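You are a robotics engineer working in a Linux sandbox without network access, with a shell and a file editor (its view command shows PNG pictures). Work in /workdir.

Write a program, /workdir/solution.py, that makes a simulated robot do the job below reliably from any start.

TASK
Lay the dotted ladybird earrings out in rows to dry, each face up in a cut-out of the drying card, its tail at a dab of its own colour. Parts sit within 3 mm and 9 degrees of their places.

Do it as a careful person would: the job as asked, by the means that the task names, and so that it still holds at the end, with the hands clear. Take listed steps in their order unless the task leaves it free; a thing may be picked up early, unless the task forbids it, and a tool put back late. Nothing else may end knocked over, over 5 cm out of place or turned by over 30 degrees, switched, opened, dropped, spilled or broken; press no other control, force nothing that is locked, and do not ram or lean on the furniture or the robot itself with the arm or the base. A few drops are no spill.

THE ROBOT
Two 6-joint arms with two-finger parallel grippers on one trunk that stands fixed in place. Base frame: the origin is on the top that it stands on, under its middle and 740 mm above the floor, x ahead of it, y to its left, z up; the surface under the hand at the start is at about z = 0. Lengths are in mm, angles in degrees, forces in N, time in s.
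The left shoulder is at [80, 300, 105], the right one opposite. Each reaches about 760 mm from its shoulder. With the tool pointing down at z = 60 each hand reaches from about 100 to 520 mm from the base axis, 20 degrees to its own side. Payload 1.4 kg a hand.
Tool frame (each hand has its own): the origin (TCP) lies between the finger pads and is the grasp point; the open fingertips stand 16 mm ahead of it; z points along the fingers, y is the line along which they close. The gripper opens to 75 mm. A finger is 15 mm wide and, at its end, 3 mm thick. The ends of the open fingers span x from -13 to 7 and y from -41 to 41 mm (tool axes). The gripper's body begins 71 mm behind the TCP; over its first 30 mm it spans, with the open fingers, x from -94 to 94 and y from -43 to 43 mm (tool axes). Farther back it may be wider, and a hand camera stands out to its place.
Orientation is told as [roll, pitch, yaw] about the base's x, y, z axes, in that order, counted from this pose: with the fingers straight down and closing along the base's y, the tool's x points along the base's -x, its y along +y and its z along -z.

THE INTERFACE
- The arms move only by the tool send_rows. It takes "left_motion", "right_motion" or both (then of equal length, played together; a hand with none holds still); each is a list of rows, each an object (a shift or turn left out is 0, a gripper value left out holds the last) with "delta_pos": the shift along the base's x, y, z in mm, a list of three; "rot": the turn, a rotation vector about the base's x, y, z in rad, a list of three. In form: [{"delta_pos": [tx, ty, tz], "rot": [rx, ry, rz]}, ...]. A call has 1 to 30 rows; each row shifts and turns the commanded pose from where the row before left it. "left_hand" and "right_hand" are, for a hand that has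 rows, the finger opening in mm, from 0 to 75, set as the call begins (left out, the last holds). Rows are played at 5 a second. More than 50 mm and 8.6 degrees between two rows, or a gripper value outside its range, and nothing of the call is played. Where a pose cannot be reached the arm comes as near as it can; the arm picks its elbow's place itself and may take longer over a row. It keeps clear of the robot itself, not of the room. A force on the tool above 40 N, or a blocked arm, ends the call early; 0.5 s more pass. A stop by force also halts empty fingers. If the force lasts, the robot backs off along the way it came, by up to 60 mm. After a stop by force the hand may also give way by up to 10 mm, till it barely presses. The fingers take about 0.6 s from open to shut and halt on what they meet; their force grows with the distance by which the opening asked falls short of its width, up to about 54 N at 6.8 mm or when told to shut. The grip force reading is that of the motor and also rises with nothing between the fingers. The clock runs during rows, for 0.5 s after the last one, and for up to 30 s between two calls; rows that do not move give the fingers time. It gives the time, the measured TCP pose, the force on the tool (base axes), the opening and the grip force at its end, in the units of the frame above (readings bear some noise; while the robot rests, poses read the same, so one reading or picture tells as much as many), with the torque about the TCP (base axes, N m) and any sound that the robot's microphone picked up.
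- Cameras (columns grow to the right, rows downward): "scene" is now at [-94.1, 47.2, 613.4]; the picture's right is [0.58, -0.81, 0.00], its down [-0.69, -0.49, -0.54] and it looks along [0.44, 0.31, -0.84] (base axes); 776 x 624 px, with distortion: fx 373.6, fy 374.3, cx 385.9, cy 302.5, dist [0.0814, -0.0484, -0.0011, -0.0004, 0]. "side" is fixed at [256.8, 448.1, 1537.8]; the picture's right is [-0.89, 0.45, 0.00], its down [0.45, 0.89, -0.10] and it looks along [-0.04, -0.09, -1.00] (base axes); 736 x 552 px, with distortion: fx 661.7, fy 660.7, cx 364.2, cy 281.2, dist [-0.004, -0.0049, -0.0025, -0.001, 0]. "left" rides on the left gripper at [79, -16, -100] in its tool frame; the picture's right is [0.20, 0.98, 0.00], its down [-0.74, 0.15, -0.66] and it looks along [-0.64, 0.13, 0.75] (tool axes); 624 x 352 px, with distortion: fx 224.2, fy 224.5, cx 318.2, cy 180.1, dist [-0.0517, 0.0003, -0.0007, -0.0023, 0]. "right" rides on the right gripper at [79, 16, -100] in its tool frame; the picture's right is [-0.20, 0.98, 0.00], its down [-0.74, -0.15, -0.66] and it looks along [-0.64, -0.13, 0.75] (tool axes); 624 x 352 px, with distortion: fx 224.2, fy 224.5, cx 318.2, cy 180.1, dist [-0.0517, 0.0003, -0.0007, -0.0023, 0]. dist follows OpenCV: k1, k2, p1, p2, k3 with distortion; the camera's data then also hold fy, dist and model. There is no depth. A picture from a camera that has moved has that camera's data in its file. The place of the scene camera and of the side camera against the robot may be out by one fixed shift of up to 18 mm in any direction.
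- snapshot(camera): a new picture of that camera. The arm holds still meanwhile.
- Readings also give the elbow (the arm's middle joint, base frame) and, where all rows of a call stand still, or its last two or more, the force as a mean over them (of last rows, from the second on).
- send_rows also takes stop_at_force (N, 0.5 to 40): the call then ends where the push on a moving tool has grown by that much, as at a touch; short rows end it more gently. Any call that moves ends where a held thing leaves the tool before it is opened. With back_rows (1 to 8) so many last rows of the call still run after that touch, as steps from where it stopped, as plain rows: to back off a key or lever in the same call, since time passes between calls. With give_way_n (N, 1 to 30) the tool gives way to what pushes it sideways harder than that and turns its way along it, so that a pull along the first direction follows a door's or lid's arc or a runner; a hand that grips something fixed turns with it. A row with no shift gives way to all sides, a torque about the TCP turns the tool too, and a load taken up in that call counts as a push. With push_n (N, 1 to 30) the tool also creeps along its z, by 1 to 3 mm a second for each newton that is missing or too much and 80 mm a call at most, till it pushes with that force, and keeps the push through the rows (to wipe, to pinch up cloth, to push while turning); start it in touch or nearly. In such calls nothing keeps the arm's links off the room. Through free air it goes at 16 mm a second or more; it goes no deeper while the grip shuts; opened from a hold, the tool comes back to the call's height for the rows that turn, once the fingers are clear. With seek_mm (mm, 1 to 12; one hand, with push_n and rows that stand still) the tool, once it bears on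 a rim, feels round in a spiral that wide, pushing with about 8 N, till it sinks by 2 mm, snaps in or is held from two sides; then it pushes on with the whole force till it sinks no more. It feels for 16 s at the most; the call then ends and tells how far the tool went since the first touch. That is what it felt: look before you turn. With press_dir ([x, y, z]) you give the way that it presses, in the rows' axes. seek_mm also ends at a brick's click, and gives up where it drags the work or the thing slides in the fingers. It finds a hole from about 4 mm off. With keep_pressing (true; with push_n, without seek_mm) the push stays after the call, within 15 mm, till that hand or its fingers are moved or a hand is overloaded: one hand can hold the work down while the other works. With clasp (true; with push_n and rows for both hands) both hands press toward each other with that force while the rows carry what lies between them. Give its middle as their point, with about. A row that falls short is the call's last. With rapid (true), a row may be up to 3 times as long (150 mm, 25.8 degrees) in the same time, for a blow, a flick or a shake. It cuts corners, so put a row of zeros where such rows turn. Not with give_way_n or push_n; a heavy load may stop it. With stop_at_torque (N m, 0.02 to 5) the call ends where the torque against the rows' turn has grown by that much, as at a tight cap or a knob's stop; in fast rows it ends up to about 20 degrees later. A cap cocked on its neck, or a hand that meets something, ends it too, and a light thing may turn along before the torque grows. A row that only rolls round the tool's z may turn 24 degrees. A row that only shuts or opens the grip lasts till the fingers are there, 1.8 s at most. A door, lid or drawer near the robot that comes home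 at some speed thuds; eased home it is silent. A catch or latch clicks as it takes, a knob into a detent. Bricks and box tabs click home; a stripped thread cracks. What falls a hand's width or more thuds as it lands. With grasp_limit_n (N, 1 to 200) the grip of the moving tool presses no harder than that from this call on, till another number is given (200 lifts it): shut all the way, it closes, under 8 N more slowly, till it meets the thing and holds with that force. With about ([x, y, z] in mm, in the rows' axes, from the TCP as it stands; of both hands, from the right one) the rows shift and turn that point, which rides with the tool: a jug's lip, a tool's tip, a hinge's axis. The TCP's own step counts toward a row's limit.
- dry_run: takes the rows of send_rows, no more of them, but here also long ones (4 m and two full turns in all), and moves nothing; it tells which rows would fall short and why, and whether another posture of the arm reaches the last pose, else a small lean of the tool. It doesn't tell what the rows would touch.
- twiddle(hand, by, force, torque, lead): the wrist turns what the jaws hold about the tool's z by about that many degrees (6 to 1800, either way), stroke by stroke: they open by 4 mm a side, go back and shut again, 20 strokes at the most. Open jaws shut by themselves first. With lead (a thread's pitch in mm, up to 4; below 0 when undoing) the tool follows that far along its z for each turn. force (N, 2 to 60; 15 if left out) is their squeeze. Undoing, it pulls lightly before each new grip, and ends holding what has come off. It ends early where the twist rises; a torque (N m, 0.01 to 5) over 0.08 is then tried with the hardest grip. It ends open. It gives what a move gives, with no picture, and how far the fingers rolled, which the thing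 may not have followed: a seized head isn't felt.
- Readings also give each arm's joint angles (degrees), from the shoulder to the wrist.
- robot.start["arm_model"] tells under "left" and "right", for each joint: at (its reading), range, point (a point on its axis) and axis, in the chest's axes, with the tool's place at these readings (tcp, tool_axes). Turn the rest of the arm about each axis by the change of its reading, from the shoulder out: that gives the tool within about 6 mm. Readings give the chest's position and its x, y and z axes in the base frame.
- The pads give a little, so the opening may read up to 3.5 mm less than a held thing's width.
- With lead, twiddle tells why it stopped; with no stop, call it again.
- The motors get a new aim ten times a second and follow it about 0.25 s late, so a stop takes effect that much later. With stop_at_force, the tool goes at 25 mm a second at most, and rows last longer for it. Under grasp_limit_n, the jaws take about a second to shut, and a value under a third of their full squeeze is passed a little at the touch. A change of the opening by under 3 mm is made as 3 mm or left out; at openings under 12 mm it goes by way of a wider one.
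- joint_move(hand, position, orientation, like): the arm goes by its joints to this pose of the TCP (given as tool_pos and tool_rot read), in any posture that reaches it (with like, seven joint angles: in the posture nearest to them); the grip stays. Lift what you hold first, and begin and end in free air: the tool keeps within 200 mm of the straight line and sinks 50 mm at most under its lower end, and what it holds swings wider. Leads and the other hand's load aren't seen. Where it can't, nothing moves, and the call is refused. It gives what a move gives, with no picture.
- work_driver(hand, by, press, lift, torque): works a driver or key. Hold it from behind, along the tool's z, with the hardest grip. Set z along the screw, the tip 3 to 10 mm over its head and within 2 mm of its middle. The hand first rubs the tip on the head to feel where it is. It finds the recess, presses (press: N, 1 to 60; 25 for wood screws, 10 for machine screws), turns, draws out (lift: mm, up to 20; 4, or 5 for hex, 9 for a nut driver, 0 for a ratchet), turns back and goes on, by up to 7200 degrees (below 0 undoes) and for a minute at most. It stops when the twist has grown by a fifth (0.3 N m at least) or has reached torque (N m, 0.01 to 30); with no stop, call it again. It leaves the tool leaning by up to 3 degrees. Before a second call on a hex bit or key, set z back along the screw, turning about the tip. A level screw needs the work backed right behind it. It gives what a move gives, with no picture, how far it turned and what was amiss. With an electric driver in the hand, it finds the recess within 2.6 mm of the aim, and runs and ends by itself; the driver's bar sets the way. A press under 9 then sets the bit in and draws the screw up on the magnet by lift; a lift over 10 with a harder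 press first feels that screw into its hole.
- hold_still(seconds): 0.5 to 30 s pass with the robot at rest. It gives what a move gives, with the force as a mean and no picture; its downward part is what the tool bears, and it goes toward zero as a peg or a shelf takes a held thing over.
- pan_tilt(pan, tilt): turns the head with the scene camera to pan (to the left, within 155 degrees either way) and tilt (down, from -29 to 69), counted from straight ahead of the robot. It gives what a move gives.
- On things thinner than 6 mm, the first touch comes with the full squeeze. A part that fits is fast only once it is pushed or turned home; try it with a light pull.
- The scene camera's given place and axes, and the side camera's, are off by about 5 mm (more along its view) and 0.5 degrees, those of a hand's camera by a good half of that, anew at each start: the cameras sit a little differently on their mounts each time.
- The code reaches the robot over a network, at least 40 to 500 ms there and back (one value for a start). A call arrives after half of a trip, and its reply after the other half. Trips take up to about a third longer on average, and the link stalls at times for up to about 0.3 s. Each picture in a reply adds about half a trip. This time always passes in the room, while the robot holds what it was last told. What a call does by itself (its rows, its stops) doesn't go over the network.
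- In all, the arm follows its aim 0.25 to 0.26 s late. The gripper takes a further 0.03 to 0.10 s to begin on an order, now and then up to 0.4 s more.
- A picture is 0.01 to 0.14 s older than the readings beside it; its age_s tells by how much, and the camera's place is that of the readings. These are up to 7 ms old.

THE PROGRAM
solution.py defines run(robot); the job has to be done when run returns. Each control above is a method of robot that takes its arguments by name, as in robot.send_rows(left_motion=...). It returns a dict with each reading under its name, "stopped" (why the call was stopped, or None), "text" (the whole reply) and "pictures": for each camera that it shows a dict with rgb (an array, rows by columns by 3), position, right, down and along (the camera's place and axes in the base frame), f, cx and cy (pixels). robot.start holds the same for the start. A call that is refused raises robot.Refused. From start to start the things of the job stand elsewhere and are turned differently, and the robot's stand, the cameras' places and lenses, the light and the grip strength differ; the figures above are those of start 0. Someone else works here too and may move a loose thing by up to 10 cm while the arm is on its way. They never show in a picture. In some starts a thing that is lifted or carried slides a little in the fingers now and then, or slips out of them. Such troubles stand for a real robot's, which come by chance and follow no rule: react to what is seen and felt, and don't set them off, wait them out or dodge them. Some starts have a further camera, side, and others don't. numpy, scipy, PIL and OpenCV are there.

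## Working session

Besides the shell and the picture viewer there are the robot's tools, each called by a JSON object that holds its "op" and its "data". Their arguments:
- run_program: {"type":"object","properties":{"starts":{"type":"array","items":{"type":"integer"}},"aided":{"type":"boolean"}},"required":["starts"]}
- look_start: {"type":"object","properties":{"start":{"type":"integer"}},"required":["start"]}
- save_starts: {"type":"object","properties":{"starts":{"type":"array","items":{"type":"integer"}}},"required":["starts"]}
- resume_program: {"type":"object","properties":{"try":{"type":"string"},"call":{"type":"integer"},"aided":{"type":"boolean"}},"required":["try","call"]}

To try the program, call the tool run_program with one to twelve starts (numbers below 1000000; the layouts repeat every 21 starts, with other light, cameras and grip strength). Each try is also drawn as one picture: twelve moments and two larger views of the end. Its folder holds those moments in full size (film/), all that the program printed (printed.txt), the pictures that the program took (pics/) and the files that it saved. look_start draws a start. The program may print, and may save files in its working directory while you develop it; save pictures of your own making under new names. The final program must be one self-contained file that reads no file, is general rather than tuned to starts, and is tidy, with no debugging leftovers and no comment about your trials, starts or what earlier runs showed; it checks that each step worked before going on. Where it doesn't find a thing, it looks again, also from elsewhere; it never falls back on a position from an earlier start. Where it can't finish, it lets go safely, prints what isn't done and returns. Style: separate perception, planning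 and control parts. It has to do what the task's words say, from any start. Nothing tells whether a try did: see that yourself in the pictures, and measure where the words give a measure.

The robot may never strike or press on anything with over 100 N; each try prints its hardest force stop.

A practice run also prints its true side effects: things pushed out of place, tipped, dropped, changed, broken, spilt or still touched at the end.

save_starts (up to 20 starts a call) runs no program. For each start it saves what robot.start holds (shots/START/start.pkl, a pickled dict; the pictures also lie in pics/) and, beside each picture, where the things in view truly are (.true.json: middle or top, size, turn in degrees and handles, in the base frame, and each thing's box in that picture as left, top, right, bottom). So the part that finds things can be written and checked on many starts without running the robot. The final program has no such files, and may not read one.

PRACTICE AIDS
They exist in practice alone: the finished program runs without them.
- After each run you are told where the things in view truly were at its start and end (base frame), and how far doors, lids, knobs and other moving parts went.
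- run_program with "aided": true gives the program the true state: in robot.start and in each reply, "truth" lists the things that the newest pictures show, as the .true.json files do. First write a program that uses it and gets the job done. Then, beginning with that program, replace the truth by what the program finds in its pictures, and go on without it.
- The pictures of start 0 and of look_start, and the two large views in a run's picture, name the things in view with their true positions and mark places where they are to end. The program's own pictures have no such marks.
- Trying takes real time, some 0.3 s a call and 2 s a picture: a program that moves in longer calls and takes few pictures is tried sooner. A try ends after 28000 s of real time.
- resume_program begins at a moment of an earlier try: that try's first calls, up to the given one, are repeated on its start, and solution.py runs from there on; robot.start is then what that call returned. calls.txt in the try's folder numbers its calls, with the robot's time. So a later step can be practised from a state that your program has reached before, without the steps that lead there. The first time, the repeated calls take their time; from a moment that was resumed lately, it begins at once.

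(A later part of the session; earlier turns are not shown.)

View /workdir/dev/b.png

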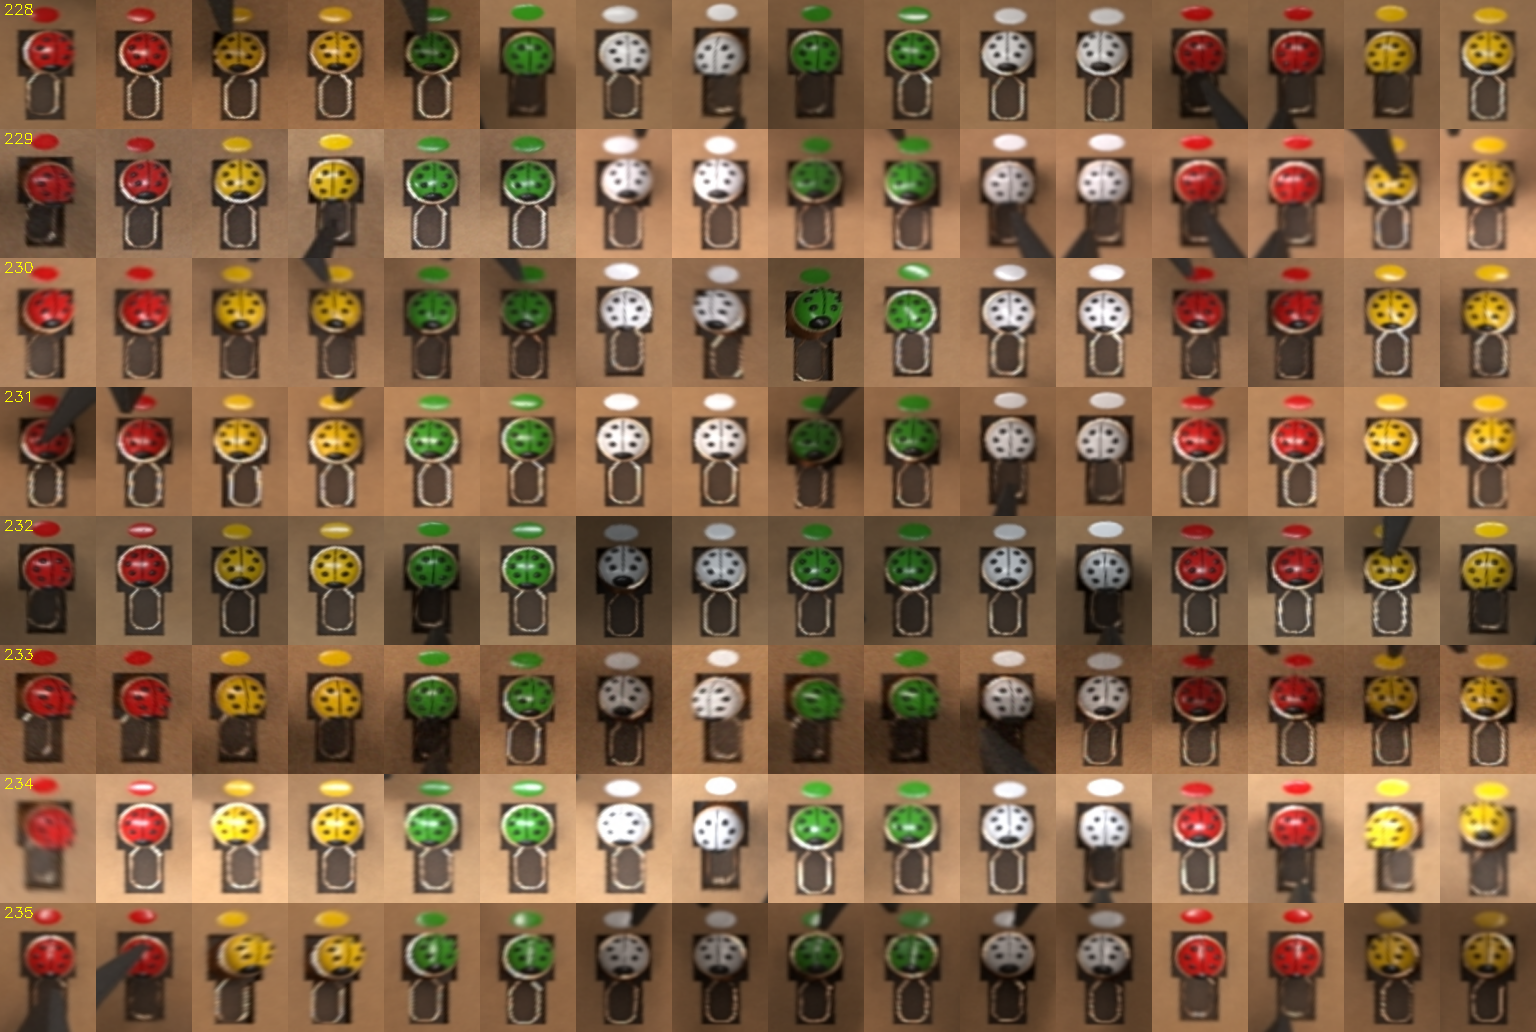

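View /workdir/dev/a.png

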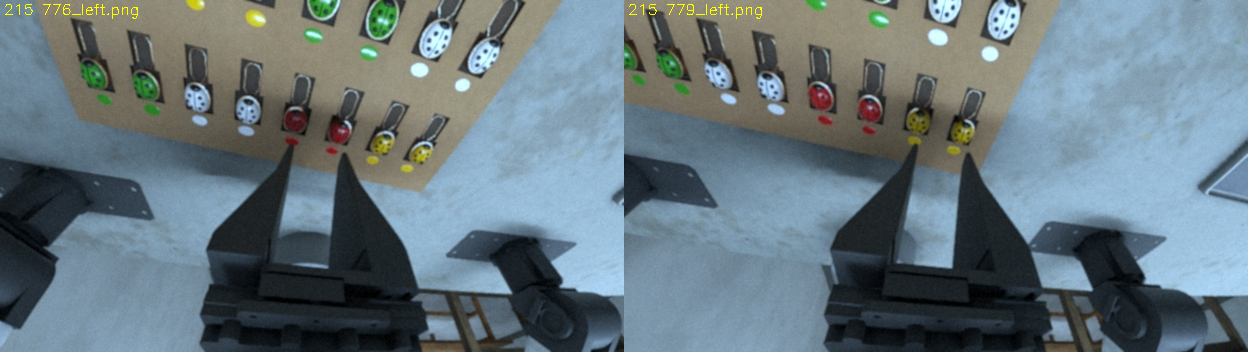

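{"op": "run_program", "data": {"starts": [236,237,238,239,240,241,266,301,412,523]}}

```text
start 236: the program ran to its end; ended at 1082 s after 664 calls; force stops 0; side effects: none; picture: runs/046_start236/film.png
truly, at the start (base frame, mm): drying card middle [244.0, 61.0, 6.0], turned -93.0 degrees; red ladybird earring middle [240.0, -197.0, 5.0], turned -135.0 degrees; red ladybird earring middle [156.0, -241.0, 5.0], turned 43.0 degrees; yellow ladybird earring middle [359.0, 342.0, 5.0], turned -66.0 degrees; yellow ladybird earring middle [283.0, 400.0, 5.0], turned 9.0 degrees; green ladybird earring middle [82.0, -99.0, 5.0], turned 20.0 degrees; green ladybird earring middle [270.0, 330.0, 5.0], turned -56.0 degrees; white ladybird earring middle [402.0, -76.0, 5.0], turned -96.0 degrees; white ladybird earring middle [359.0, 392.0, 5.0], turned 64.0 degrees; green ladybird earring middle [382.0, -305.0, 5.0], turned -29.0 degrees; green ladybird earring middle [198.0, 320.0, 5.0], turned 56.0 degrees; white ladybird earring middle [269.0, -265.0, 5.0], turned 176.0 degrees; white ladybird earring middle [381.0, 183.0, 5.0], turned -69.0 degrees; red ladybird earring middle [204.0, -317.0, 5.0], turned -87.0 degrees; red ladybird earring middle [316.0, -157.0, 5.0], turned -133.0 degrees; yellow ladybird earring middle [340.0, 273.0, 5.0], turned -35.0 degrees
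truly, at the end (base frame, mm): drying card middle [244.0, 61.0, 6.0], turned -93.0 degrees; red ladybird earring middle [297.0, 149.0, 13.0], turned -92.0 degrees; red ladybird earring middle [211.0, 9.0, 13.0], turned -93.0 degrees; yellow ladybird earring middle [293.0, 76.0, 13.0], turned -93.0 degrees; yellow ladybird earring middle [209.0, -27.0, 13.0], turned -93.0 degrees; green ladybird earring middle [289.0, 4.0, 13.0], turned -94.0 degrees; green ladybird earring middle [219.0, 152.0, 13.0], turned -93.0 degrees; white ladybird earring middle [287.0, -31.0, 13.0], turned -94.0 degrees; white ladybird earring middle [216.0, 81.0, 13.0], turned -93.0 degrees; green ladybird earring middle [291.0, 41.0, 13.0], turned -94.0 degrees; green ladybird earring middle [221.0, 189.0, 13.0], turned -93.0 degrees; white ladybird earring middle [285.0, -67.0, 13.0], turned -93.0 degrees; white ladybird earring middle [217.0, 117.0, 13.0], turned -93.0 degrees; red ladybird earring middle [213.0, 45.0, 13.0], turned -94.0 degrees; red ladybird earring middle [300.0, 185.0, 13.0], turned -93.0 degrees; yellow ladybird earring middle [207.0, -63.0, 13.0], turned -94.0 degrees
All earrings lie in their cut-outs.

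start 237: the program ran to its end; ended at 1461 s after 887 calls; force stops 0; side effects: none; picture: runs/046_start237/film.png
truly, at the start (base frame, mm): drying card middle [245.0, 2.0, 6.0], turned 12.0 degrees; red ladybird earring middle [204.0, -182.0, 5.0], turned 77.0 degrees; yellow ladybird earring middle [387.0, 355.0, 5.0], turned 13.0 degrees; yellow ladybird earring middle [338.0, 246.0, 5.0], turned -99.0 degrees; green ladybird earring middle [265.0, -217.0, 5.0], turned 149.0 degrees; green ladybird earring middle [260.0, 280.0, 5.0], turned -166.0 degrees; white ladybird earring middle [442.0, -237.0, 5.0], turned 81.0 degrees; white ladybird earring middle [455.0, 322.0, 5.0], turned -60.0 degrees; green ladybird earring middle [527.0, -301.0, 5.0], turned 60.0 degrees; green ladybird earring middle [154.0, 189.0, 5.0], turned -169.0 degrees; white ladybird earring middle [340.0, -317.0, 5.0], turned 5.0 degrees; white ladybird earring middle [352.0, 169.0, 5.0], turned 13.0 degrees; red ladybird earring middle [231.0, -303.0, 5.0], turned 174.0 degrees; red ladybird earring middle [367.0, -197.0, 5.0], turned -87.0 degrees; yellow ladybird earring middle [438.0, 166.0, 5.0], turned -36.0 degrees; yellow ladybird earring middle [239.0, 229.0, 5.0], turned 93.0 degrees
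truly, at the end (base frame, mm): drying card middle [245.0, 2.0, 6.0], turned 12.0 degrees; red ladybird earring middle [112.0, 22.0, 13.0], turned 12.0 degrees; red ladybird earring middle [304.0, -17.0, 13.0], turned 13.0 degrees; yellow ladybird earring middle [340.0, -10.0, 13.0], turned 13.0 degrees; yellow ladybird earring middle [218.0, 45.0, 13.0], turned 12.0 degrees; green ladybird earring middle [163.0, -46.0, 13.0], turned 12.0 degrees; green ladybird earring middle [253.0, 52.0, 13.0], turned 12.0 degrees; white ladybird earring middle [234.0, -32.0, 13.0], turned 12.0 degrees; white ladybird earring middle [359.0, 75.0, 13.0], turned 11.0 degrees; green ladybird earring middle [128.0, -55.0, 13.0], turned 12.0 degrees; green ladybird earring middle [288.0, 60.0, 13.0], turned 11.0 degrees; white ladybird earring middle [198.0, -39.0, 13.0], turned 12.0 degrees; white ladybird earring middle [324.0, 67.0, 13.0], turned 12.0 degrees; red ladybird earring middle [269.0, -24.0, 13.0], turned 12.0 degrees; red ladybird earring middle [147.0, 30.0, 13.0], turned 11.0 degrees; yellow ladybird earring middle [375.0, -2.0, 13.0], turned 12.0 degrees
All earrings lie in their cut-outs.

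start 238: the program ran to its end; ended at 997 s after 594 calls; force stops 0; side effects: none; picture: runs/046_start238/film.png
truly, at the start (base frame, mm): drying card middle [261.0, 342.0, 6.0], turned -90.0 degrees; red ladybird earring middle [293.0, 141.0, 5.0], turned -120.0 degrees; red ladybird earring middle [127.0, 219.0, 5.0], turned -77.0 degrees; yellow ladybird earring middle [354.0, 682.0, 5.0], turned -107.0 degrees; yellow ladybird earring middle [157.0, 606.0, 5.0], turned 170.0 degrees; green ladybird earring middle [89.0, 110.0, 5.0], turned -25.0 degrees; green ladybird earring middle [277.0, 634.0, 5.0], turned 29.0 degrees; white ladybird earring middle [389.0, 149.0, 5.0], turned 1.0 degrees; white ladybird earring middle [430.0, 581.0, 5.0], turned -93.0 degrees; green ladybird earring middle [449.0, 39.0, 5.0], turned 95.0 degrees; green ladybird earring middle [21.0, 433.0, 5.0], turned -5.0 degrees; white ladybird earring middle [393.0, 34.0, 5.0], turned 172.0 degrees; white ladybird earring middle [355.0, 556.0, 5.0], turned -63.0 degrees; red ladybird earring middle [165.0, 107.0, 5.0], turned 139.0 degrees; red ladybird earring middle [435.0, 130.0, 5.0], turned -158.0 degrees; yellow ladybird earring middle [425.0, 454.0, 5.0], turned 178.0 degrees
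truly, at the end (base frame, mm): drying card middle [261.0, 342.0, 6.0], turned -90.0 degrees; red ladybird earring middle [232.0, 288.0, 13.0], turned -89.0 degrees; red ladybird earring middle [309.0, 433.0, 13.0], turned -90.0 degrees; yellow ladybird earring middle [308.0, 396.0, 13.0], turned -89.0 degrees; yellow ladybird earring middle [232.0, 216.0, 13.0], turned -90.0 degrees; green ladybird earring middle [231.0, 468.0, 13.0], turned -90.0 degrees; green ladybird earring middle [309.0, 324.0, 13.0], turned -90.0 degrees; white ladybird earring middle [231.0, 360.0, 13.0], turned -89.0 degrees; white ladybird earring middle [311.0, 215.0, 13.0], turned -90.0 degrees; green ladybird earring middle [309.0, 288.0, 13.0], turned -89.0 degrees; green ladybird earring middle [231.0, 432.0, 13.0], turned -90.0 degrees; white ladybird earring middle [308.0, 252.0, 13.0], turned -90.0 degrees; white ladybird earring middle [231.0, 396.0, 13.0], turned -90.0 degrees; red ladybird earring middle [309.0, 469.0, 13.0], turned -90.0 degrees; red ladybird earring middle [232.0, 324.0, 13.0], turned -90.0 degrees; yellow ladybird earring middle [309.0, 360.0, 13.0], turned -90.0 degrees
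All earrings lie in their cut-outs.

start 239: the program ran to its end; ended at 1119 s after 757 calls; force stops 0; side effects: none; picture: runs/046_start239/film.png
truly, at the start (base frame, mm): drying card middle [251.0, -1.0, 6.0], turned 172.0 degrees; red ladybird earring middle [275.0, -183.0, 5.0], turned 101.0 degrees; red ladybird earring middle [234.0, -327.0, 5.0], turned 20.0 degrees; yellow ladybird earring middle [351.0, 230.0, 5.0], turned -166.0 degrees; yellow ladybird earring middle [43.0, 172.0, 5.0], turned 176.0 degrees; green ladybird earring middle [148.0, -153.0, 5.0], turned 45.0 degrees; green ladybird earring middle [200.0, 208.0, 5.0], turned -133.0 degrees; white ladybird earring middle [428.0, -190.0, 5.0], turned -120.0 degrees; white ladybird earring middle [267.0, 350.0, 5.0], turned -132.0 degrees; green ladybird earring middle [397.0, -397.0, 5.0], turned -20.0 degrees; green ladybird earring middle [126.0, 184.0, 5.0], turned -104.0 degrees; white ladybird earring middle [319.0, -373.0, 5.0], turned 126.0 degrees; white ladybird earring middle [343.0, 166.0, 5.0], turned -9.0 degrees; red ladybird earring middle [345.0, -302.0, 5.0], turned 66.0 degrees; red ladybird earring middle [359.0, -158.0, 5.0], turned 150.0 degrees; yellow ladybird earring middle [389.0, 146.0, 5.0], turned -159.0 degrees
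truly, at the end (base frame, mm): drying card middle [251.0, -1.0, 6.0], turned 172.0 degrees; red ladybird earring middle [202.0, 35.0, 13.0], turned 172.0 degrees; red ladybird earring middle [368.0, -68.0, 13.0], turned 171.0 degrees; yellow ladybird earring middle [166.0, 41.0, 13.0], turned 172.0 degrees; yellow ladybird earring middle [297.0, -57.0, 13.0], turned 172.0 degrees; green ladybird earring middle [344.0, 15.0, 13.0], turned 172.0 degrees; green ladybird earring middle [226.0, -46.0, 13.0], turned 172.0 degrees; white ladybird earring middle [155.0, -35.0, 13.0], turned 172.0 degrees; white ladybird earring middle [273.0, 25.0, 13.0], turned 172.0 degrees; green ladybird earring middle [380.0, 9.0, 13.0], turned 173.0 degrees; green ladybird earring middle [190.0, -41.0, 13.0], turned 171.0 degrees; white ladybird earring middle [119.0, -31.0, 13.0], turned 172.0 degrees; white ladybird earring middle [308.0, 20.0, 13.0], turned 171.0 degrees; red ladybird earring middle [237.0, 31.0, 13.0], turned 172.0 degrees; red ladybird earring middle [332.0, -63.0, 13.0], turned 172.0 degrees; yellow ladybird earring middle [261.0, -52.0, 13.0], turned 172.0 degrees
All earrings lie in their cut-outs.

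start 240: the program ran to its end; ended at 1000 s after 649 calls; force stops 0; side effects: none; picture: runs/046_start240/film.png
truly, at the start (base frame, mm): drying card middle [223.0, 306.0, 6.0], turned -93.0 degrees; red ladybird earring middle [167.0, 77.0, 5.0], turned -150.0 degrees; red ladybird earring middle [84.0, -10.0, 5.0], turned -105.0 degrees; yellow ladybird earring middle [319.0, 649.0, 5.0], turned -115.0 degrees; yellow ladybird earring middle [15.0, 439.0, 5.0], turned 41.0 degrees; green ladybird earring middle [59.0, 141.0, 5.0], turned 56.0 degrees; green ladybird earring middle [186.0, 609.0, 5.0], turned -164.0 degrees; white ladybird earring middle [348.0, 168.0, 5.0], turned 178.0 degrees; white ladybird earring middle [265.0, 640.0, 5.0], turned 168.0 degrees; green ladybird earring middle [457.0, -41.0, 5.0], turned -102.0 degrees; green ladybird earring middle [55.0, 511.0, 5.0], turned -2.0 degrees; white ladybird earring middle [229.0, 69.0, 5.0], turned -42.0 degrees; white ladybird earring middle [298.0, 506.0, 5.0], turned -39.0 degrees; red ladybird earring middle [215.0, -41.0, 5.0], turned -93.0 degrees; red ladybird earring middle [336.0, 79.0, 5.0], turned -107.0 degrees; yellow ladybird earring middle [355.0, 325.0, 5.0], turned -52.0 degrees
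truly, at the end (base frame, mm): drying card middle [223.0, 306.0, 6.0], turned -93.0 degrees; red ladybird earring middle [277.0, 393.0, 13.0], turned -92.0 degrees; red ladybird earring middle [191.0, 254.0, 13.0], turned -93.0 degrees; yellow ladybird earring middle [274.0, 357.0, 13.0], turned -93.0 degrees; yellow ladybird earring middle [188.0, 217.0, 13.0], turned -93.0 degrees; green ladybird earring middle [200.0, 433.0, 13.0], turned -93.0 degrees; green ladybird earring middle [269.0, 249.0, 13.0], turned -92.0 degrees; white ladybird earring middle [197.0, 361.0, 13.0], turned -92.0 degrees; white ladybird earring middle [195.0, 325.0, 13.0], turned -93.0 degrees; green ladybird earring middle [198.0, 397.0, 13.0], turned -93.0 degrees; green ladybird earring middle [270.0, 285.0, 13.0], turned -93.0 degrees; white ladybird earring middle [264.0, 177.0, 13.0], turned -93.0 degrees; white ladybird earring middle [266.0, 213.0, 13.0], turned -93.0 degrees; red ladybird earring middle [193.0, 289.0, 13.0], turned -93.0 degrees; red ladybird earring middle [278.0, 429.0, 13.0], turned -92.0 degrees; yellow ladybird earring middle [272.0, 321.0, 13.0], turned -93.0 degrees
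All earrings lie in their cut-outs.

start 241: the program ran to its end; ended at 1075 s after 657 calls; force stops 0; side effects: none; picture: runs/046_start241/film.png
truly, at the start (base frame, mm): drying card middle [225.0, 410.0, 6.0], turned -90.0 degrees; red ladybird earring middle [254.0, 199.0, 5.0], turned -130.0 degrees; red ladybird earring middle [74.0, 87.0, 5.0], turned 156.0 degrees; yellow ladybird earring middle [215.0, 756.0, 5.0], turned -22.0 degrees; yellow ladybird earring middle [88.0, 620.0, 5.0], turned -106.0 degrees; green ladybird earring middle [129.0, 173.0, 5.0], turned -162.0 degrees; green ladybird earring middle [283.0, 682.0, 5.0], turned -124.0 degrees; white ladybird earring middle [361.0, 294.0, 5.0], turned 4.0 degrees; white ladybird earring middle [389.0, 656.0, 5.0], turned -158.0 degrees; green ladybird earring middle [356.0, 84.0, 5.0], turned -71.0 degrees; green ladybird earring middle [15.0, 446.0, 5.0], turned 113.0 degrees; white ladybird earring middle [176.0, 188.0, 5.0], turned -12.0 degrees; white ladybird earring middle [281.0, 610.0, 5.0], turned -58.0 degrees; red ladybird earring middle [227.0, 103.0, 5.0], turned 63.0 degrees; red ladybird earring middle [326.0, 144.0, 5.0], turned 166.0 degrees; yellow ladybird earring middle [357.0, 544.0, 5.0], turned 21.0 degrees
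truly, at the end (base frame, mm): drying card middle [225.0, 410.0, 6.0], turned -90.0 degrees; red ladybird earring middle [273.0, 536.0, 13.0], turned -89.0 degrees; red ladybird earring middle [273.0, 500.0, 13.0], turned -90.0 degrees; yellow ladybird earring middle [196.0, 320.0, 13.0], turned -90.0 degrees; yellow ladybird earring middle [273.0, 428.0, 13.0], turned -90.0 degrees; green ladybird earring middle [195.0, 500.0, 13.0], turned -89.0 degrees; green ladybird earring middle [273.0, 356.0, 13.0], turned -90.0 degrees; white ladybird earring middle [195.0, 464.0, 13.0], turned -91.0 degrees; white ladybird earring middle [273.0, 321.0, 13.0], turned -89.0 degrees; green ladybird earring middle [273.0, 392.0, 13.0], turned -91.0 degrees; green ladybird earring middle [195.0, 536.0, 13.0], turned -90.0 degrees; white ladybird earring middle [195.0, 428.0, 13.0], turned -90.0 degrees; white ladybird earring middle [273.0, 284.0, 13.0], turned -90.0 degrees; red ladybird earring middle [195.0, 392.0, 13.0], turned -91.0 degrees; red ladybird earring middle [195.0, 356.0, 13.0], turned -91.0 degrees; yellow ladybird earring middle [273.0, 463.0, 13.0], turned -92.0 degrees
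All earrings lie in their cut-outs.

start 266: the program ran to its end; ended at 1193 s after 651 calls; force stops 0; side effects: none; picture: runs/046_start266/film.png
truly, at the start (base frame, mm): drying card middle [270.0, 351.0, 6.0], turned -90.0 degrees; red ladybird earring middle [275.0, 141.0, 5.0], turned -153.0 degrees; red ladybird earring middle [24.0, 157.0, 5.0], turned -141.0 degrees; yellow ladybird earring middle [198.0, 769.0, 5.0], turned -142.0 degrees; yellow ladybird earring middle [145.0, 623.0, 5.0], turned 153.0 degrees; green ladybird earring middle [104.0, 176.0, 5.0], turned 79.0 degrees; green ladybird earring middle [293.0, 696.0, 5.0], turned -106.0 degrees; white ladybird earring middle [449.0, 129.0, 5.0], turned -68.0 degrees; white ladybird earring middle [510.0, 705.0, 5.0], turned -70.0 degrees; green ladybird earring middle [413.0, 21.0, 5.0], turned -118.0 degrees; green ladybird earring middle [68.0, 476.0, 5.0], turned -144.0 degrees; white ladybird earring middle [446.0, 84.0, 5.0], turned -94.0 degrees; white ladybird earring middle [231.0, 565.0, 5.0], turned -156.0 degrees; red ladybird earring middle [281.0, 43.0, 5.0], turned 154.0 degrees; red ladybird earring middle [358.0, 156.0, 5.0], turned -123.0 degrees; yellow ladybird earring middle [378.0, 599.0, 5.0], turned -148.0 degrees
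truly, at the end (base frame, mm): drying card middle [270.0, 351.0, 6.0], turned -90.0 degrees; red ladybird earring middle [240.0, 333.0, 13.0], turned -90.0 degrees; red ladybird earring middle [240.0, 297.0, 13.0], turned -90.0 degrees; yellow ladybird earring middle [318.0, 405.0, 13.0], turned -90.0 degrees; yellow ladybird earring middle [239.0, 262.0, 13.0], turned -89.0 degrees; green ladybird earring middle [240.0, 478.0, 13.0], turned -90.0 degrees; green ladybird earring middle [317.0, 333.0, 13.0], turned -90.0 degrees; white ladybird earring middle [317.0, 261.0, 13.0], turned -90.0 degrees; white ladybird earring middle [240.0, 369.0, 13.0], turned -90.0 degrees; green ladybird earring middle [318.0, 297.0, 13.0], turned -90.0 degrees; green ladybird earring middle [241.0, 442.0, 13.0], turned -90.0 degrees; white ladybird earring middle [316.0, 225.0, 13.0], turned -90.0 degrees; white ladybird earring middle [240.0, 406.0, 13.0], turned -89.0 degrees; red ladybird earring middle [318.0, 477.0, 13.0], turned -90.0 degrees; red ladybird earring middle [318.0, 441.0, 13.0], turned -90.0 degrees; yellow ladybird earring middle [318.0, 368.0, 13.0], turned -90.0 degrees
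All earrings lie in their cut-outs.

start 301: the program ran to its end; ended at 1022 s after 637 calls; force stops 0; side effects: none; picture: runs/046_start301/film.png
truly, at the start (base frame, mm): drying card middle [261.0, 342.0, 6.0], turned -90.0 degrees; red ladybird earring middle [293.0, 141.0, 5.0], turned -120.0 degrees; red ladybird earring middle [127.0, 219.0, 5.0], turned -77.0 degrees; yellow ladybird earring middle [354.0, 682.0, 5.0], turned -107.0 degrees; yellow ladybird earring middle [157.0, 606.0, 5.0], turned 170.0 degrees; green ladybird earring middle [89.0, 110.0, 5.0], turned -25.0 degrees; green ladybird earring middle [277.0, 634.0, 5.0], turned 29.0 degrees; white ladybird earring middle [389.0, 149.0, 5.0], turned 1.0 degrees; white ladybird earring middle [430.0, 581.0, 5.0], turned -93.0 degrees; green ladybird earring middle [449.0, 39.0, 5.0], turned 95.0 degrees; green ladybird earring middle [21.0, 433.0, 5.0], turned -5.0 degrees; white ladybird earring middle [393.0, 34.0, 5.0], turned 172.0 degrees; white ladybird earring middle [355.0, 556.0, 5.0], turned -63.0 degrees; red ladybird earring middle [165.0, 107.0, 5.0], turned 139.0 degrees; red ladybird earring middle [435.0, 130.0, 5.0], turned -158.0 degrees; yellow ladybird earring middle [425.0, 454.0, 5.0], turned 178.0 degrees
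truly, at the end (base frame, mm): drying card middle [261.0, 342.0, 6.0], turned -90.0 degrees; red ladybird earring middle [232.0, 288.0, 13.0], turned -90.0 degrees; red ladybird earring middle [309.0, 433.0, 13.0], turned -90.0 degrees; yellow ladybird earring middle [309.0, 397.0, 13.0], turned -89.0 degrees; yellow ladybird earring middle [231.0, 216.0, 13.0], turned -90.0 degrees; green ladybird earring middle [310.0, 288.0, 13.0], turned -90.0 degrees; green ladybird earring middle [309.0, 324.0, 13.0], turned -90.0 degrees; white ladybird earring middle [232.0, 360.0, 13.0], turned -89.0 degrees; white ladybird earring middle [310.0, 217.0, 13.0], turned -90.0 degrees; green ladybird earring middle [231.0, 468.0, 13.0], turned -89.0 degrees; green ladybird earring middle [231.0, 432.0, 13.0], turned -90.0 degrees; white ladybird earring middle [310.0, 252.0, 13.0], turned -90.0 degrees; white ladybird earring middle [231.0, 396.0, 13.0], turned -90.0 degrees; red ladybird earring middle [308.0, 468.0, 13.0], turned -90.0 degrees; red ladybird earring middle [232.0, 325.0, 13.0], turned -89.0 degrees; yellow ladybird earring middle [309.0, 360.0, 13.0], turned -90.0 degrees
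All earrings lie in their cut-outs.

start 412: the program ran to its end; ended at 1266 s after 697 calls; force stops 0; side effects: none; picture: runs/046_start412/film.png
truly, at the start (base frame, mm): drying card middle [247.0, 361.0, 6.0], turned -89.0 degrees; red ladybird earring middle [157.0, 130.0, 5.0], turned -138.0 degrees; red ladybird earring middle [242.0, 89.0, 5.0], turned 56.0 degrees; yellow ladybird earring middle [339.0, 678.0, 5.0], turned -135.0 degrees; yellow ladybird earring middle [111.0, 607.0, 5.0], turned 133.0 degrees; green ladybird earring middle [88.0, 86.0, 5.0], turned 86.0 degrees; green ladybird earring middle [241.0, 627.0, 5.0], turned -100.0 degrees; white ladybird earring middle [324.0, 114.0, 5.0], turned 1.0 degrees; white ladybird earring middle [439.0, 630.0, 5.0], turned -52.0 degrees; green ladybird earring middle [475.0, 45.0, 5.0], turned -163.0 degrees; green ladybird earring middle [189.0, 577.0, 5.0], turned -172.0 degrees; white ladybird earring middle [399.0, 38.0, 5.0], turned -106.0 degrees; white ladybird earring middle [369.0, 569.0, 5.0], turned -63.0 degrees; red ladybird earring middle [278.0, 11.0, 5.0], turned 76.0 degrees; red ladybird earring middle [406.0, 196.0, 5.0], turned 73.0 degrees; yellow ladybird earring middle [396.0, 408.0, 5.0], turned -101.0 degrees
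truly, at the end (base frame, mm): drying card middle [247.0, 361.0, 6.0], turned -89.0 degrees; red ladybird earring middle [294.0, 452.0, 13.0], turned -88.0 degrees; red ladybird earring middle [293.0, 488.0, 13.0], turned -90.0 degrees; yellow ladybird earring middle [220.0, 270.0, 13.0], turned -88.0 degrees; yellow ladybird earring middle [295.0, 380.0, 13.0], turned -89.0 degrees; green ladybird earring middle [215.0, 450.0, 13.0], turned -88.0 degrees; green ladybird earring middle [295.0, 344.0, 13.0], turned -88.0 degrees; white ladybird earring middle [217.0, 378.0, 13.0], turned -89.0 degrees; white ladybird earring middle [297.0, 236.0, 13.0], turned -88.0 degrees; green ladybird earring middle [297.0, 307.0, 13.0], turned -89.0 degrees; green ladybird earring middle [215.0, 486.0, 13.0], turned -89.0 degrees; white ladybird earring middle [297.0, 271.0, 13.0], turned -88.0 degrees; white ladybird earring middle [216.0, 414.0, 13.0], turned -90.0 degrees; red ladybird earring middle [219.0, 306.0, 13.0], turned -89.0 degrees; red ladybird earring middle [218.0, 342.0, 13.0], turned -89.0 degrees; yellow ladybird earring middle [220.0, 234.0, 13.0], turned -88.0 degrees
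All earrings lie in their cut-outs.

start 523: the program ran to its end; ended at 1218 s after 748 calls; force stops 0; side effects: none; picture: runs/046_start523/film.png
truly, at the start (base frame, mm): drying card middle [241.0, -42.0, 6.0], turned -101.0 degrees; red ladybird earring middle [265.0, -275.0, 5.0], turned -141.0 degrees; yellow ladybird earring middle [264.0, 365.0, 5.0], turned 34.0 degrees; yellow ladybird earring middle [182.0, 266.0, 5.0], turned 83.0 degrees; green ladybird earring middle [52.0, -145.0, 5.0], turned 122.0 degrees; green ladybird earring middle [306.0, 290.0, 5.0], turned -103.0 degrees; white ladybird earring middle [423.0, -232.0, 5.0], turned -1.0 degrees; white ladybird earring middle [388.0, 280.0, 5.0], turned 126.0 degrees; green ladybird earring middle [496.0, -282.0, 5.0], turned 37.0 degrees; green ladybird earring middle [78.0, 52.0, 5.0], turned -146.0 degrees; white ladybird earring middle [355.0, -324.0, 5.0], turned 103.0 degrees; white ladybird earring middle [405.0, 125.0, 5.0], turned -78.0 degrees; red ladybird earring middle [278.0, -348.0, 5.0], turned -162.0 degrees; red ladybird earring middle [368.0, -254.0, 5.0], turned -69.0 degrees; yellow ladybird earring middle [378.0, 178.0, 5.0], turned -119.0 degrees; yellow ladybird earring middle [193.0, 181.0, 5.0], turned -75.0 degrees
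truly, at the end (base frame, mm): drying card middle [241.0, -42.0, 6.0], turned -101.0 degrees; red ladybird earring middle [201.0, -89.0, 13.0], turned -101.0 degrees; red ladybird earring middle [311.0, 73.0, 13.0], turned -102.0 degrees; yellow ladybird earring middle [291.0, -34.0, 13.0], turned -101.0 degrees; yellow ladybird earring middle [195.0, -125.0, 13.0], turned -101.0 degrees; green ladybird earring middle [285.0, -70.0, 13.0], turned -101.0 degrees; green ladybird earring middle [234.0, 87.0, 13.0], turned -100.0 degrees; white ladybird earring middle [265.0, -175.0, 13.0], turned -100.0 degrees; white ladybird earring middle [272.0, -139.0, 13.0], turned -102.0 degrees; green ladybird earring middle [278.0, -104.0, 13.0], turned -100.0 degrees; green ladybird earring middle [229.0, 51.0, 13.0], turned -100.0 degrees; white ladybird earring middle [215.0, -19.0, 13.0], turned -101.0 degrees; white ladybird earring middle [222.0, 16.0, 13.0], turned -101.0 degrees; red ladybird earring middle [209.0, -55.0, 13.0], turned -99.0 degrees; red ladybird earring middle [305.0, 38.0, 13.0], turned -102.0 degrees; yellow ladybird earring middle [297.0, 2.0, 13.0], turned -100.0 degrees
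All earrings lie in their cut-outs.
```

```bash
cd /workdir; python3 dev/slots.py 046 236 237 238 239 240 241 266 301 412 523; md5sum solution.py runs/046_start523/solution.py; grep -nE "open\(|pickle|truth|start [0-9]|trial|debug|TODO" solution.py; grep -n "print(" solution.py; sed -n 1,40p solution.py
```

```text
251b2964d5e62bd2246f9444af0a1ae8  solution.py
251b2964d5e62bd2246f9444af0a1ae8  runs/046_start523/solution.py
359:        trials = best + step * shifts
360:        outer, inner = (sample(image, pictures[0].pixels(apply(seen, points + way) + trials[:, None]))
362:        best = trials[(outer - inner).sum(1).argmax()]
460:            trials = seen @ step_pose(np.vstack([np.zeros(6), np.diag([1e-2] * 3 + [1e-4] * 3)]))
461:            errors = ((picture.pixels(apply(trials, points)) - edge) * across).sum(-1)
676:        trials = seen @ step_pose(np.vstack([np.zeros(6), np.diag(self.STEPS)]))
677:        uv = (self.picture.pixels(apply(trials, np.vstack([dome, rim, hook]))) - self.corner + 0.5) * self.ZOOM - 0.5
1167:    def reopen(self, slot):
1806:        trials = self.links + np.vstack([np.zeros(6), 1e-4 * np.eye(6)])
1807:        misses = self.miss(trials, grip, goal) / tolerance * (1, 1, 1.45, 1, 1, 1)
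2093:            self.scene.reopen(slot)
2220:                scene.reopen(other)
2260:            print("Not done: no earring was seated at these dabs:", ", ".join(missing))
2262:            print("All earrings lie in their cut-outs.")
2271:        print("Stopped early:", repr(trouble))
"""Lay the ladybird earrings into the cut-outs of the drying card.

Parts: geometry, perception, planning, control and the job that ties them together.
Lengths are in mm and angles in radians unless a name says otherwise.
"""
import re
from contextlib import suppress
from copy import copy
from dataclasses import dataclass

import cv2
import numpy as np
from scipy import ndimage
from scipy.optimize import least_squares
from scipy.spatial.distance import cdist
from scipy.spatial.transform import Rotation

rad = np.radians


# ======================================================================================
# Geometry: poses, cameras and the arm's kinematics
# ======================================================================================

def axis_turn(axis, angle):
    """Rotation matrices about coordinate axis 0, 1 or 2; angle may be an array."""
    angle = np.asarray(angle, float)
    i, j = (axis + 1) % 3, (axis + 2) % 3
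    m = np.zeros(angle.shape + (3, 3))
    m[..., axis, axis] = 1.0
    m[..., i, i] = m[..., j, j] = np.cos(angle)
    m[..., j, i] = np.sin(angle)
    m[..., i, j] = -np.sin(angle)
    return m


def pose(turn=np.eye(3), place=(0.0, 0.0, 0.0)):
    """4x4 poses from rotation matrices and positions (both may be batches)."""
    turn, place = np.asarray(turn, float), np.asarray(place, float)
    m = np.zeros(np.broadcast_shapes(turn.shape[:-2], place.shape[:-1]) + (4, 4))
```

View /workdir/dev/a.png

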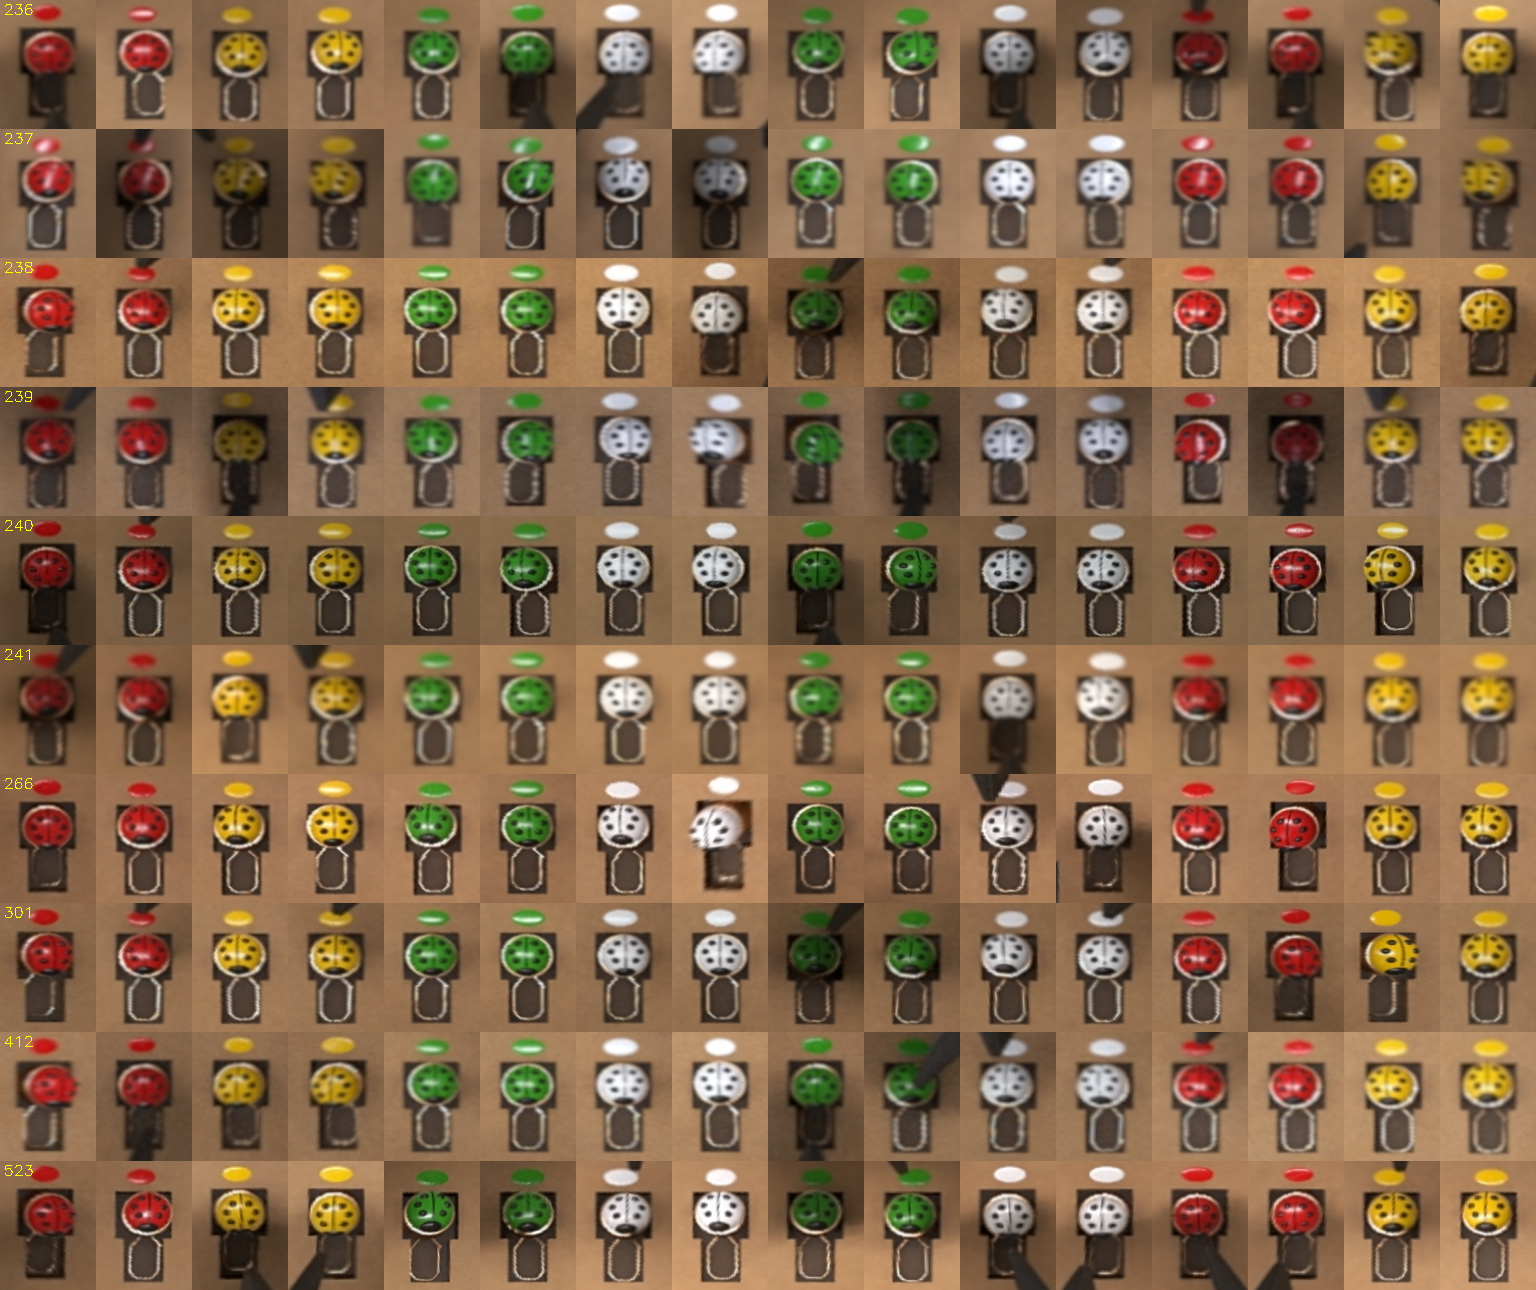

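```bash
cd /workdir; for s in $(ls runs | grep -E '^04[456]_' | sed 's/.*start//'); do n=$(ls runs | grep -E "_start$s\$" | grep -vcE '^04[456]_'); [ $n -gt 0 ] && echo "earlier: $s ($n)"; done; ls runs | grep -E '^04[456]_' | sed 's/.*start//' | awk '{print $1%21}' | sort -nu | wc -l; md5sum runs/04[456]_*/solution.py | cut -d' ' -f1 | sort | uniq -c
```

```text
earlier: 215 (2)
21
     25 251b2964d5e62bd2246f9444af0a1ae8
```

View /workdir/runs/046_start523/film.png

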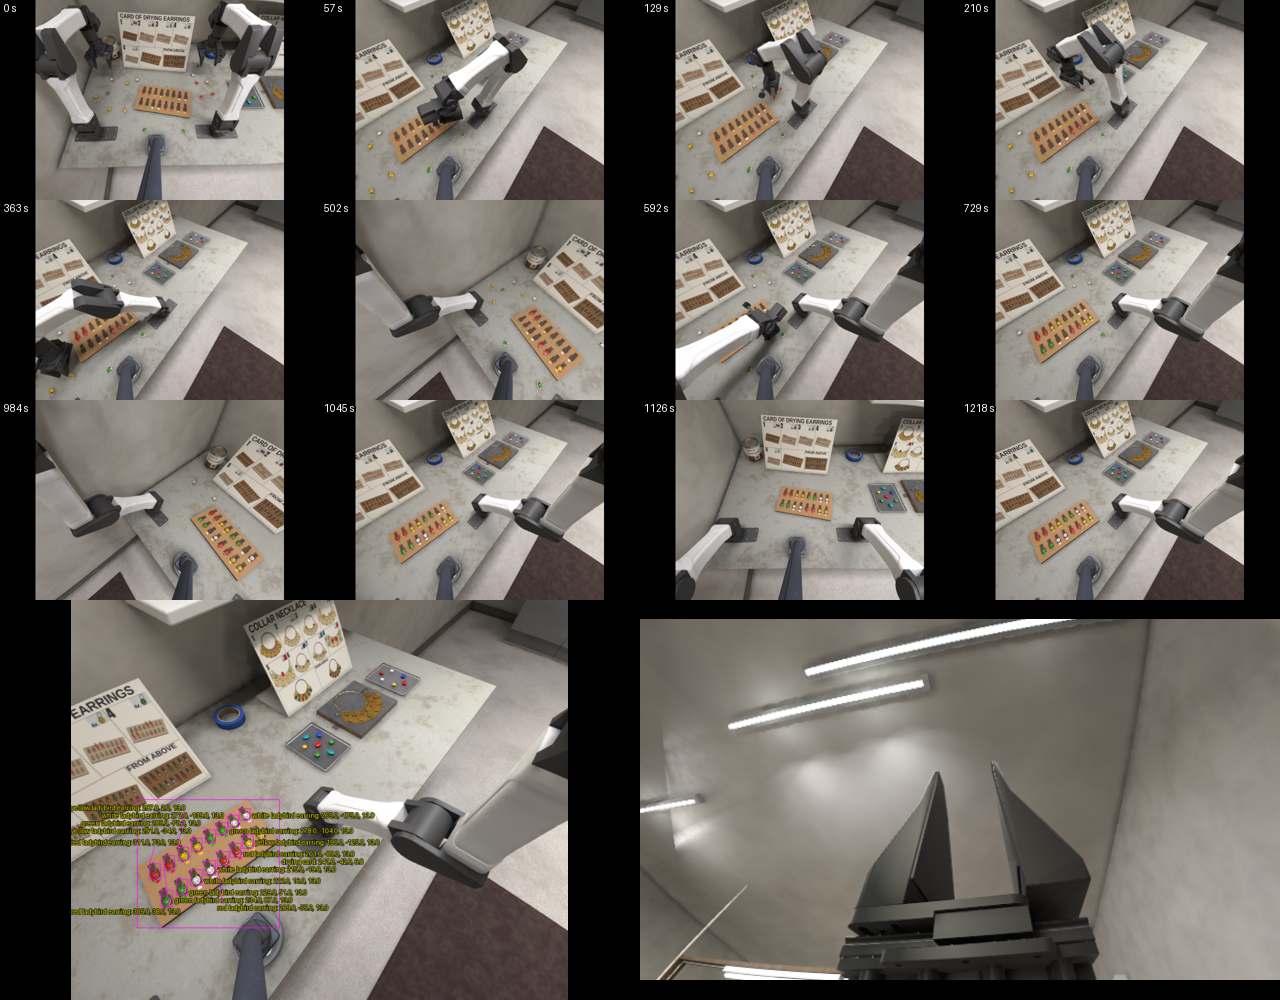

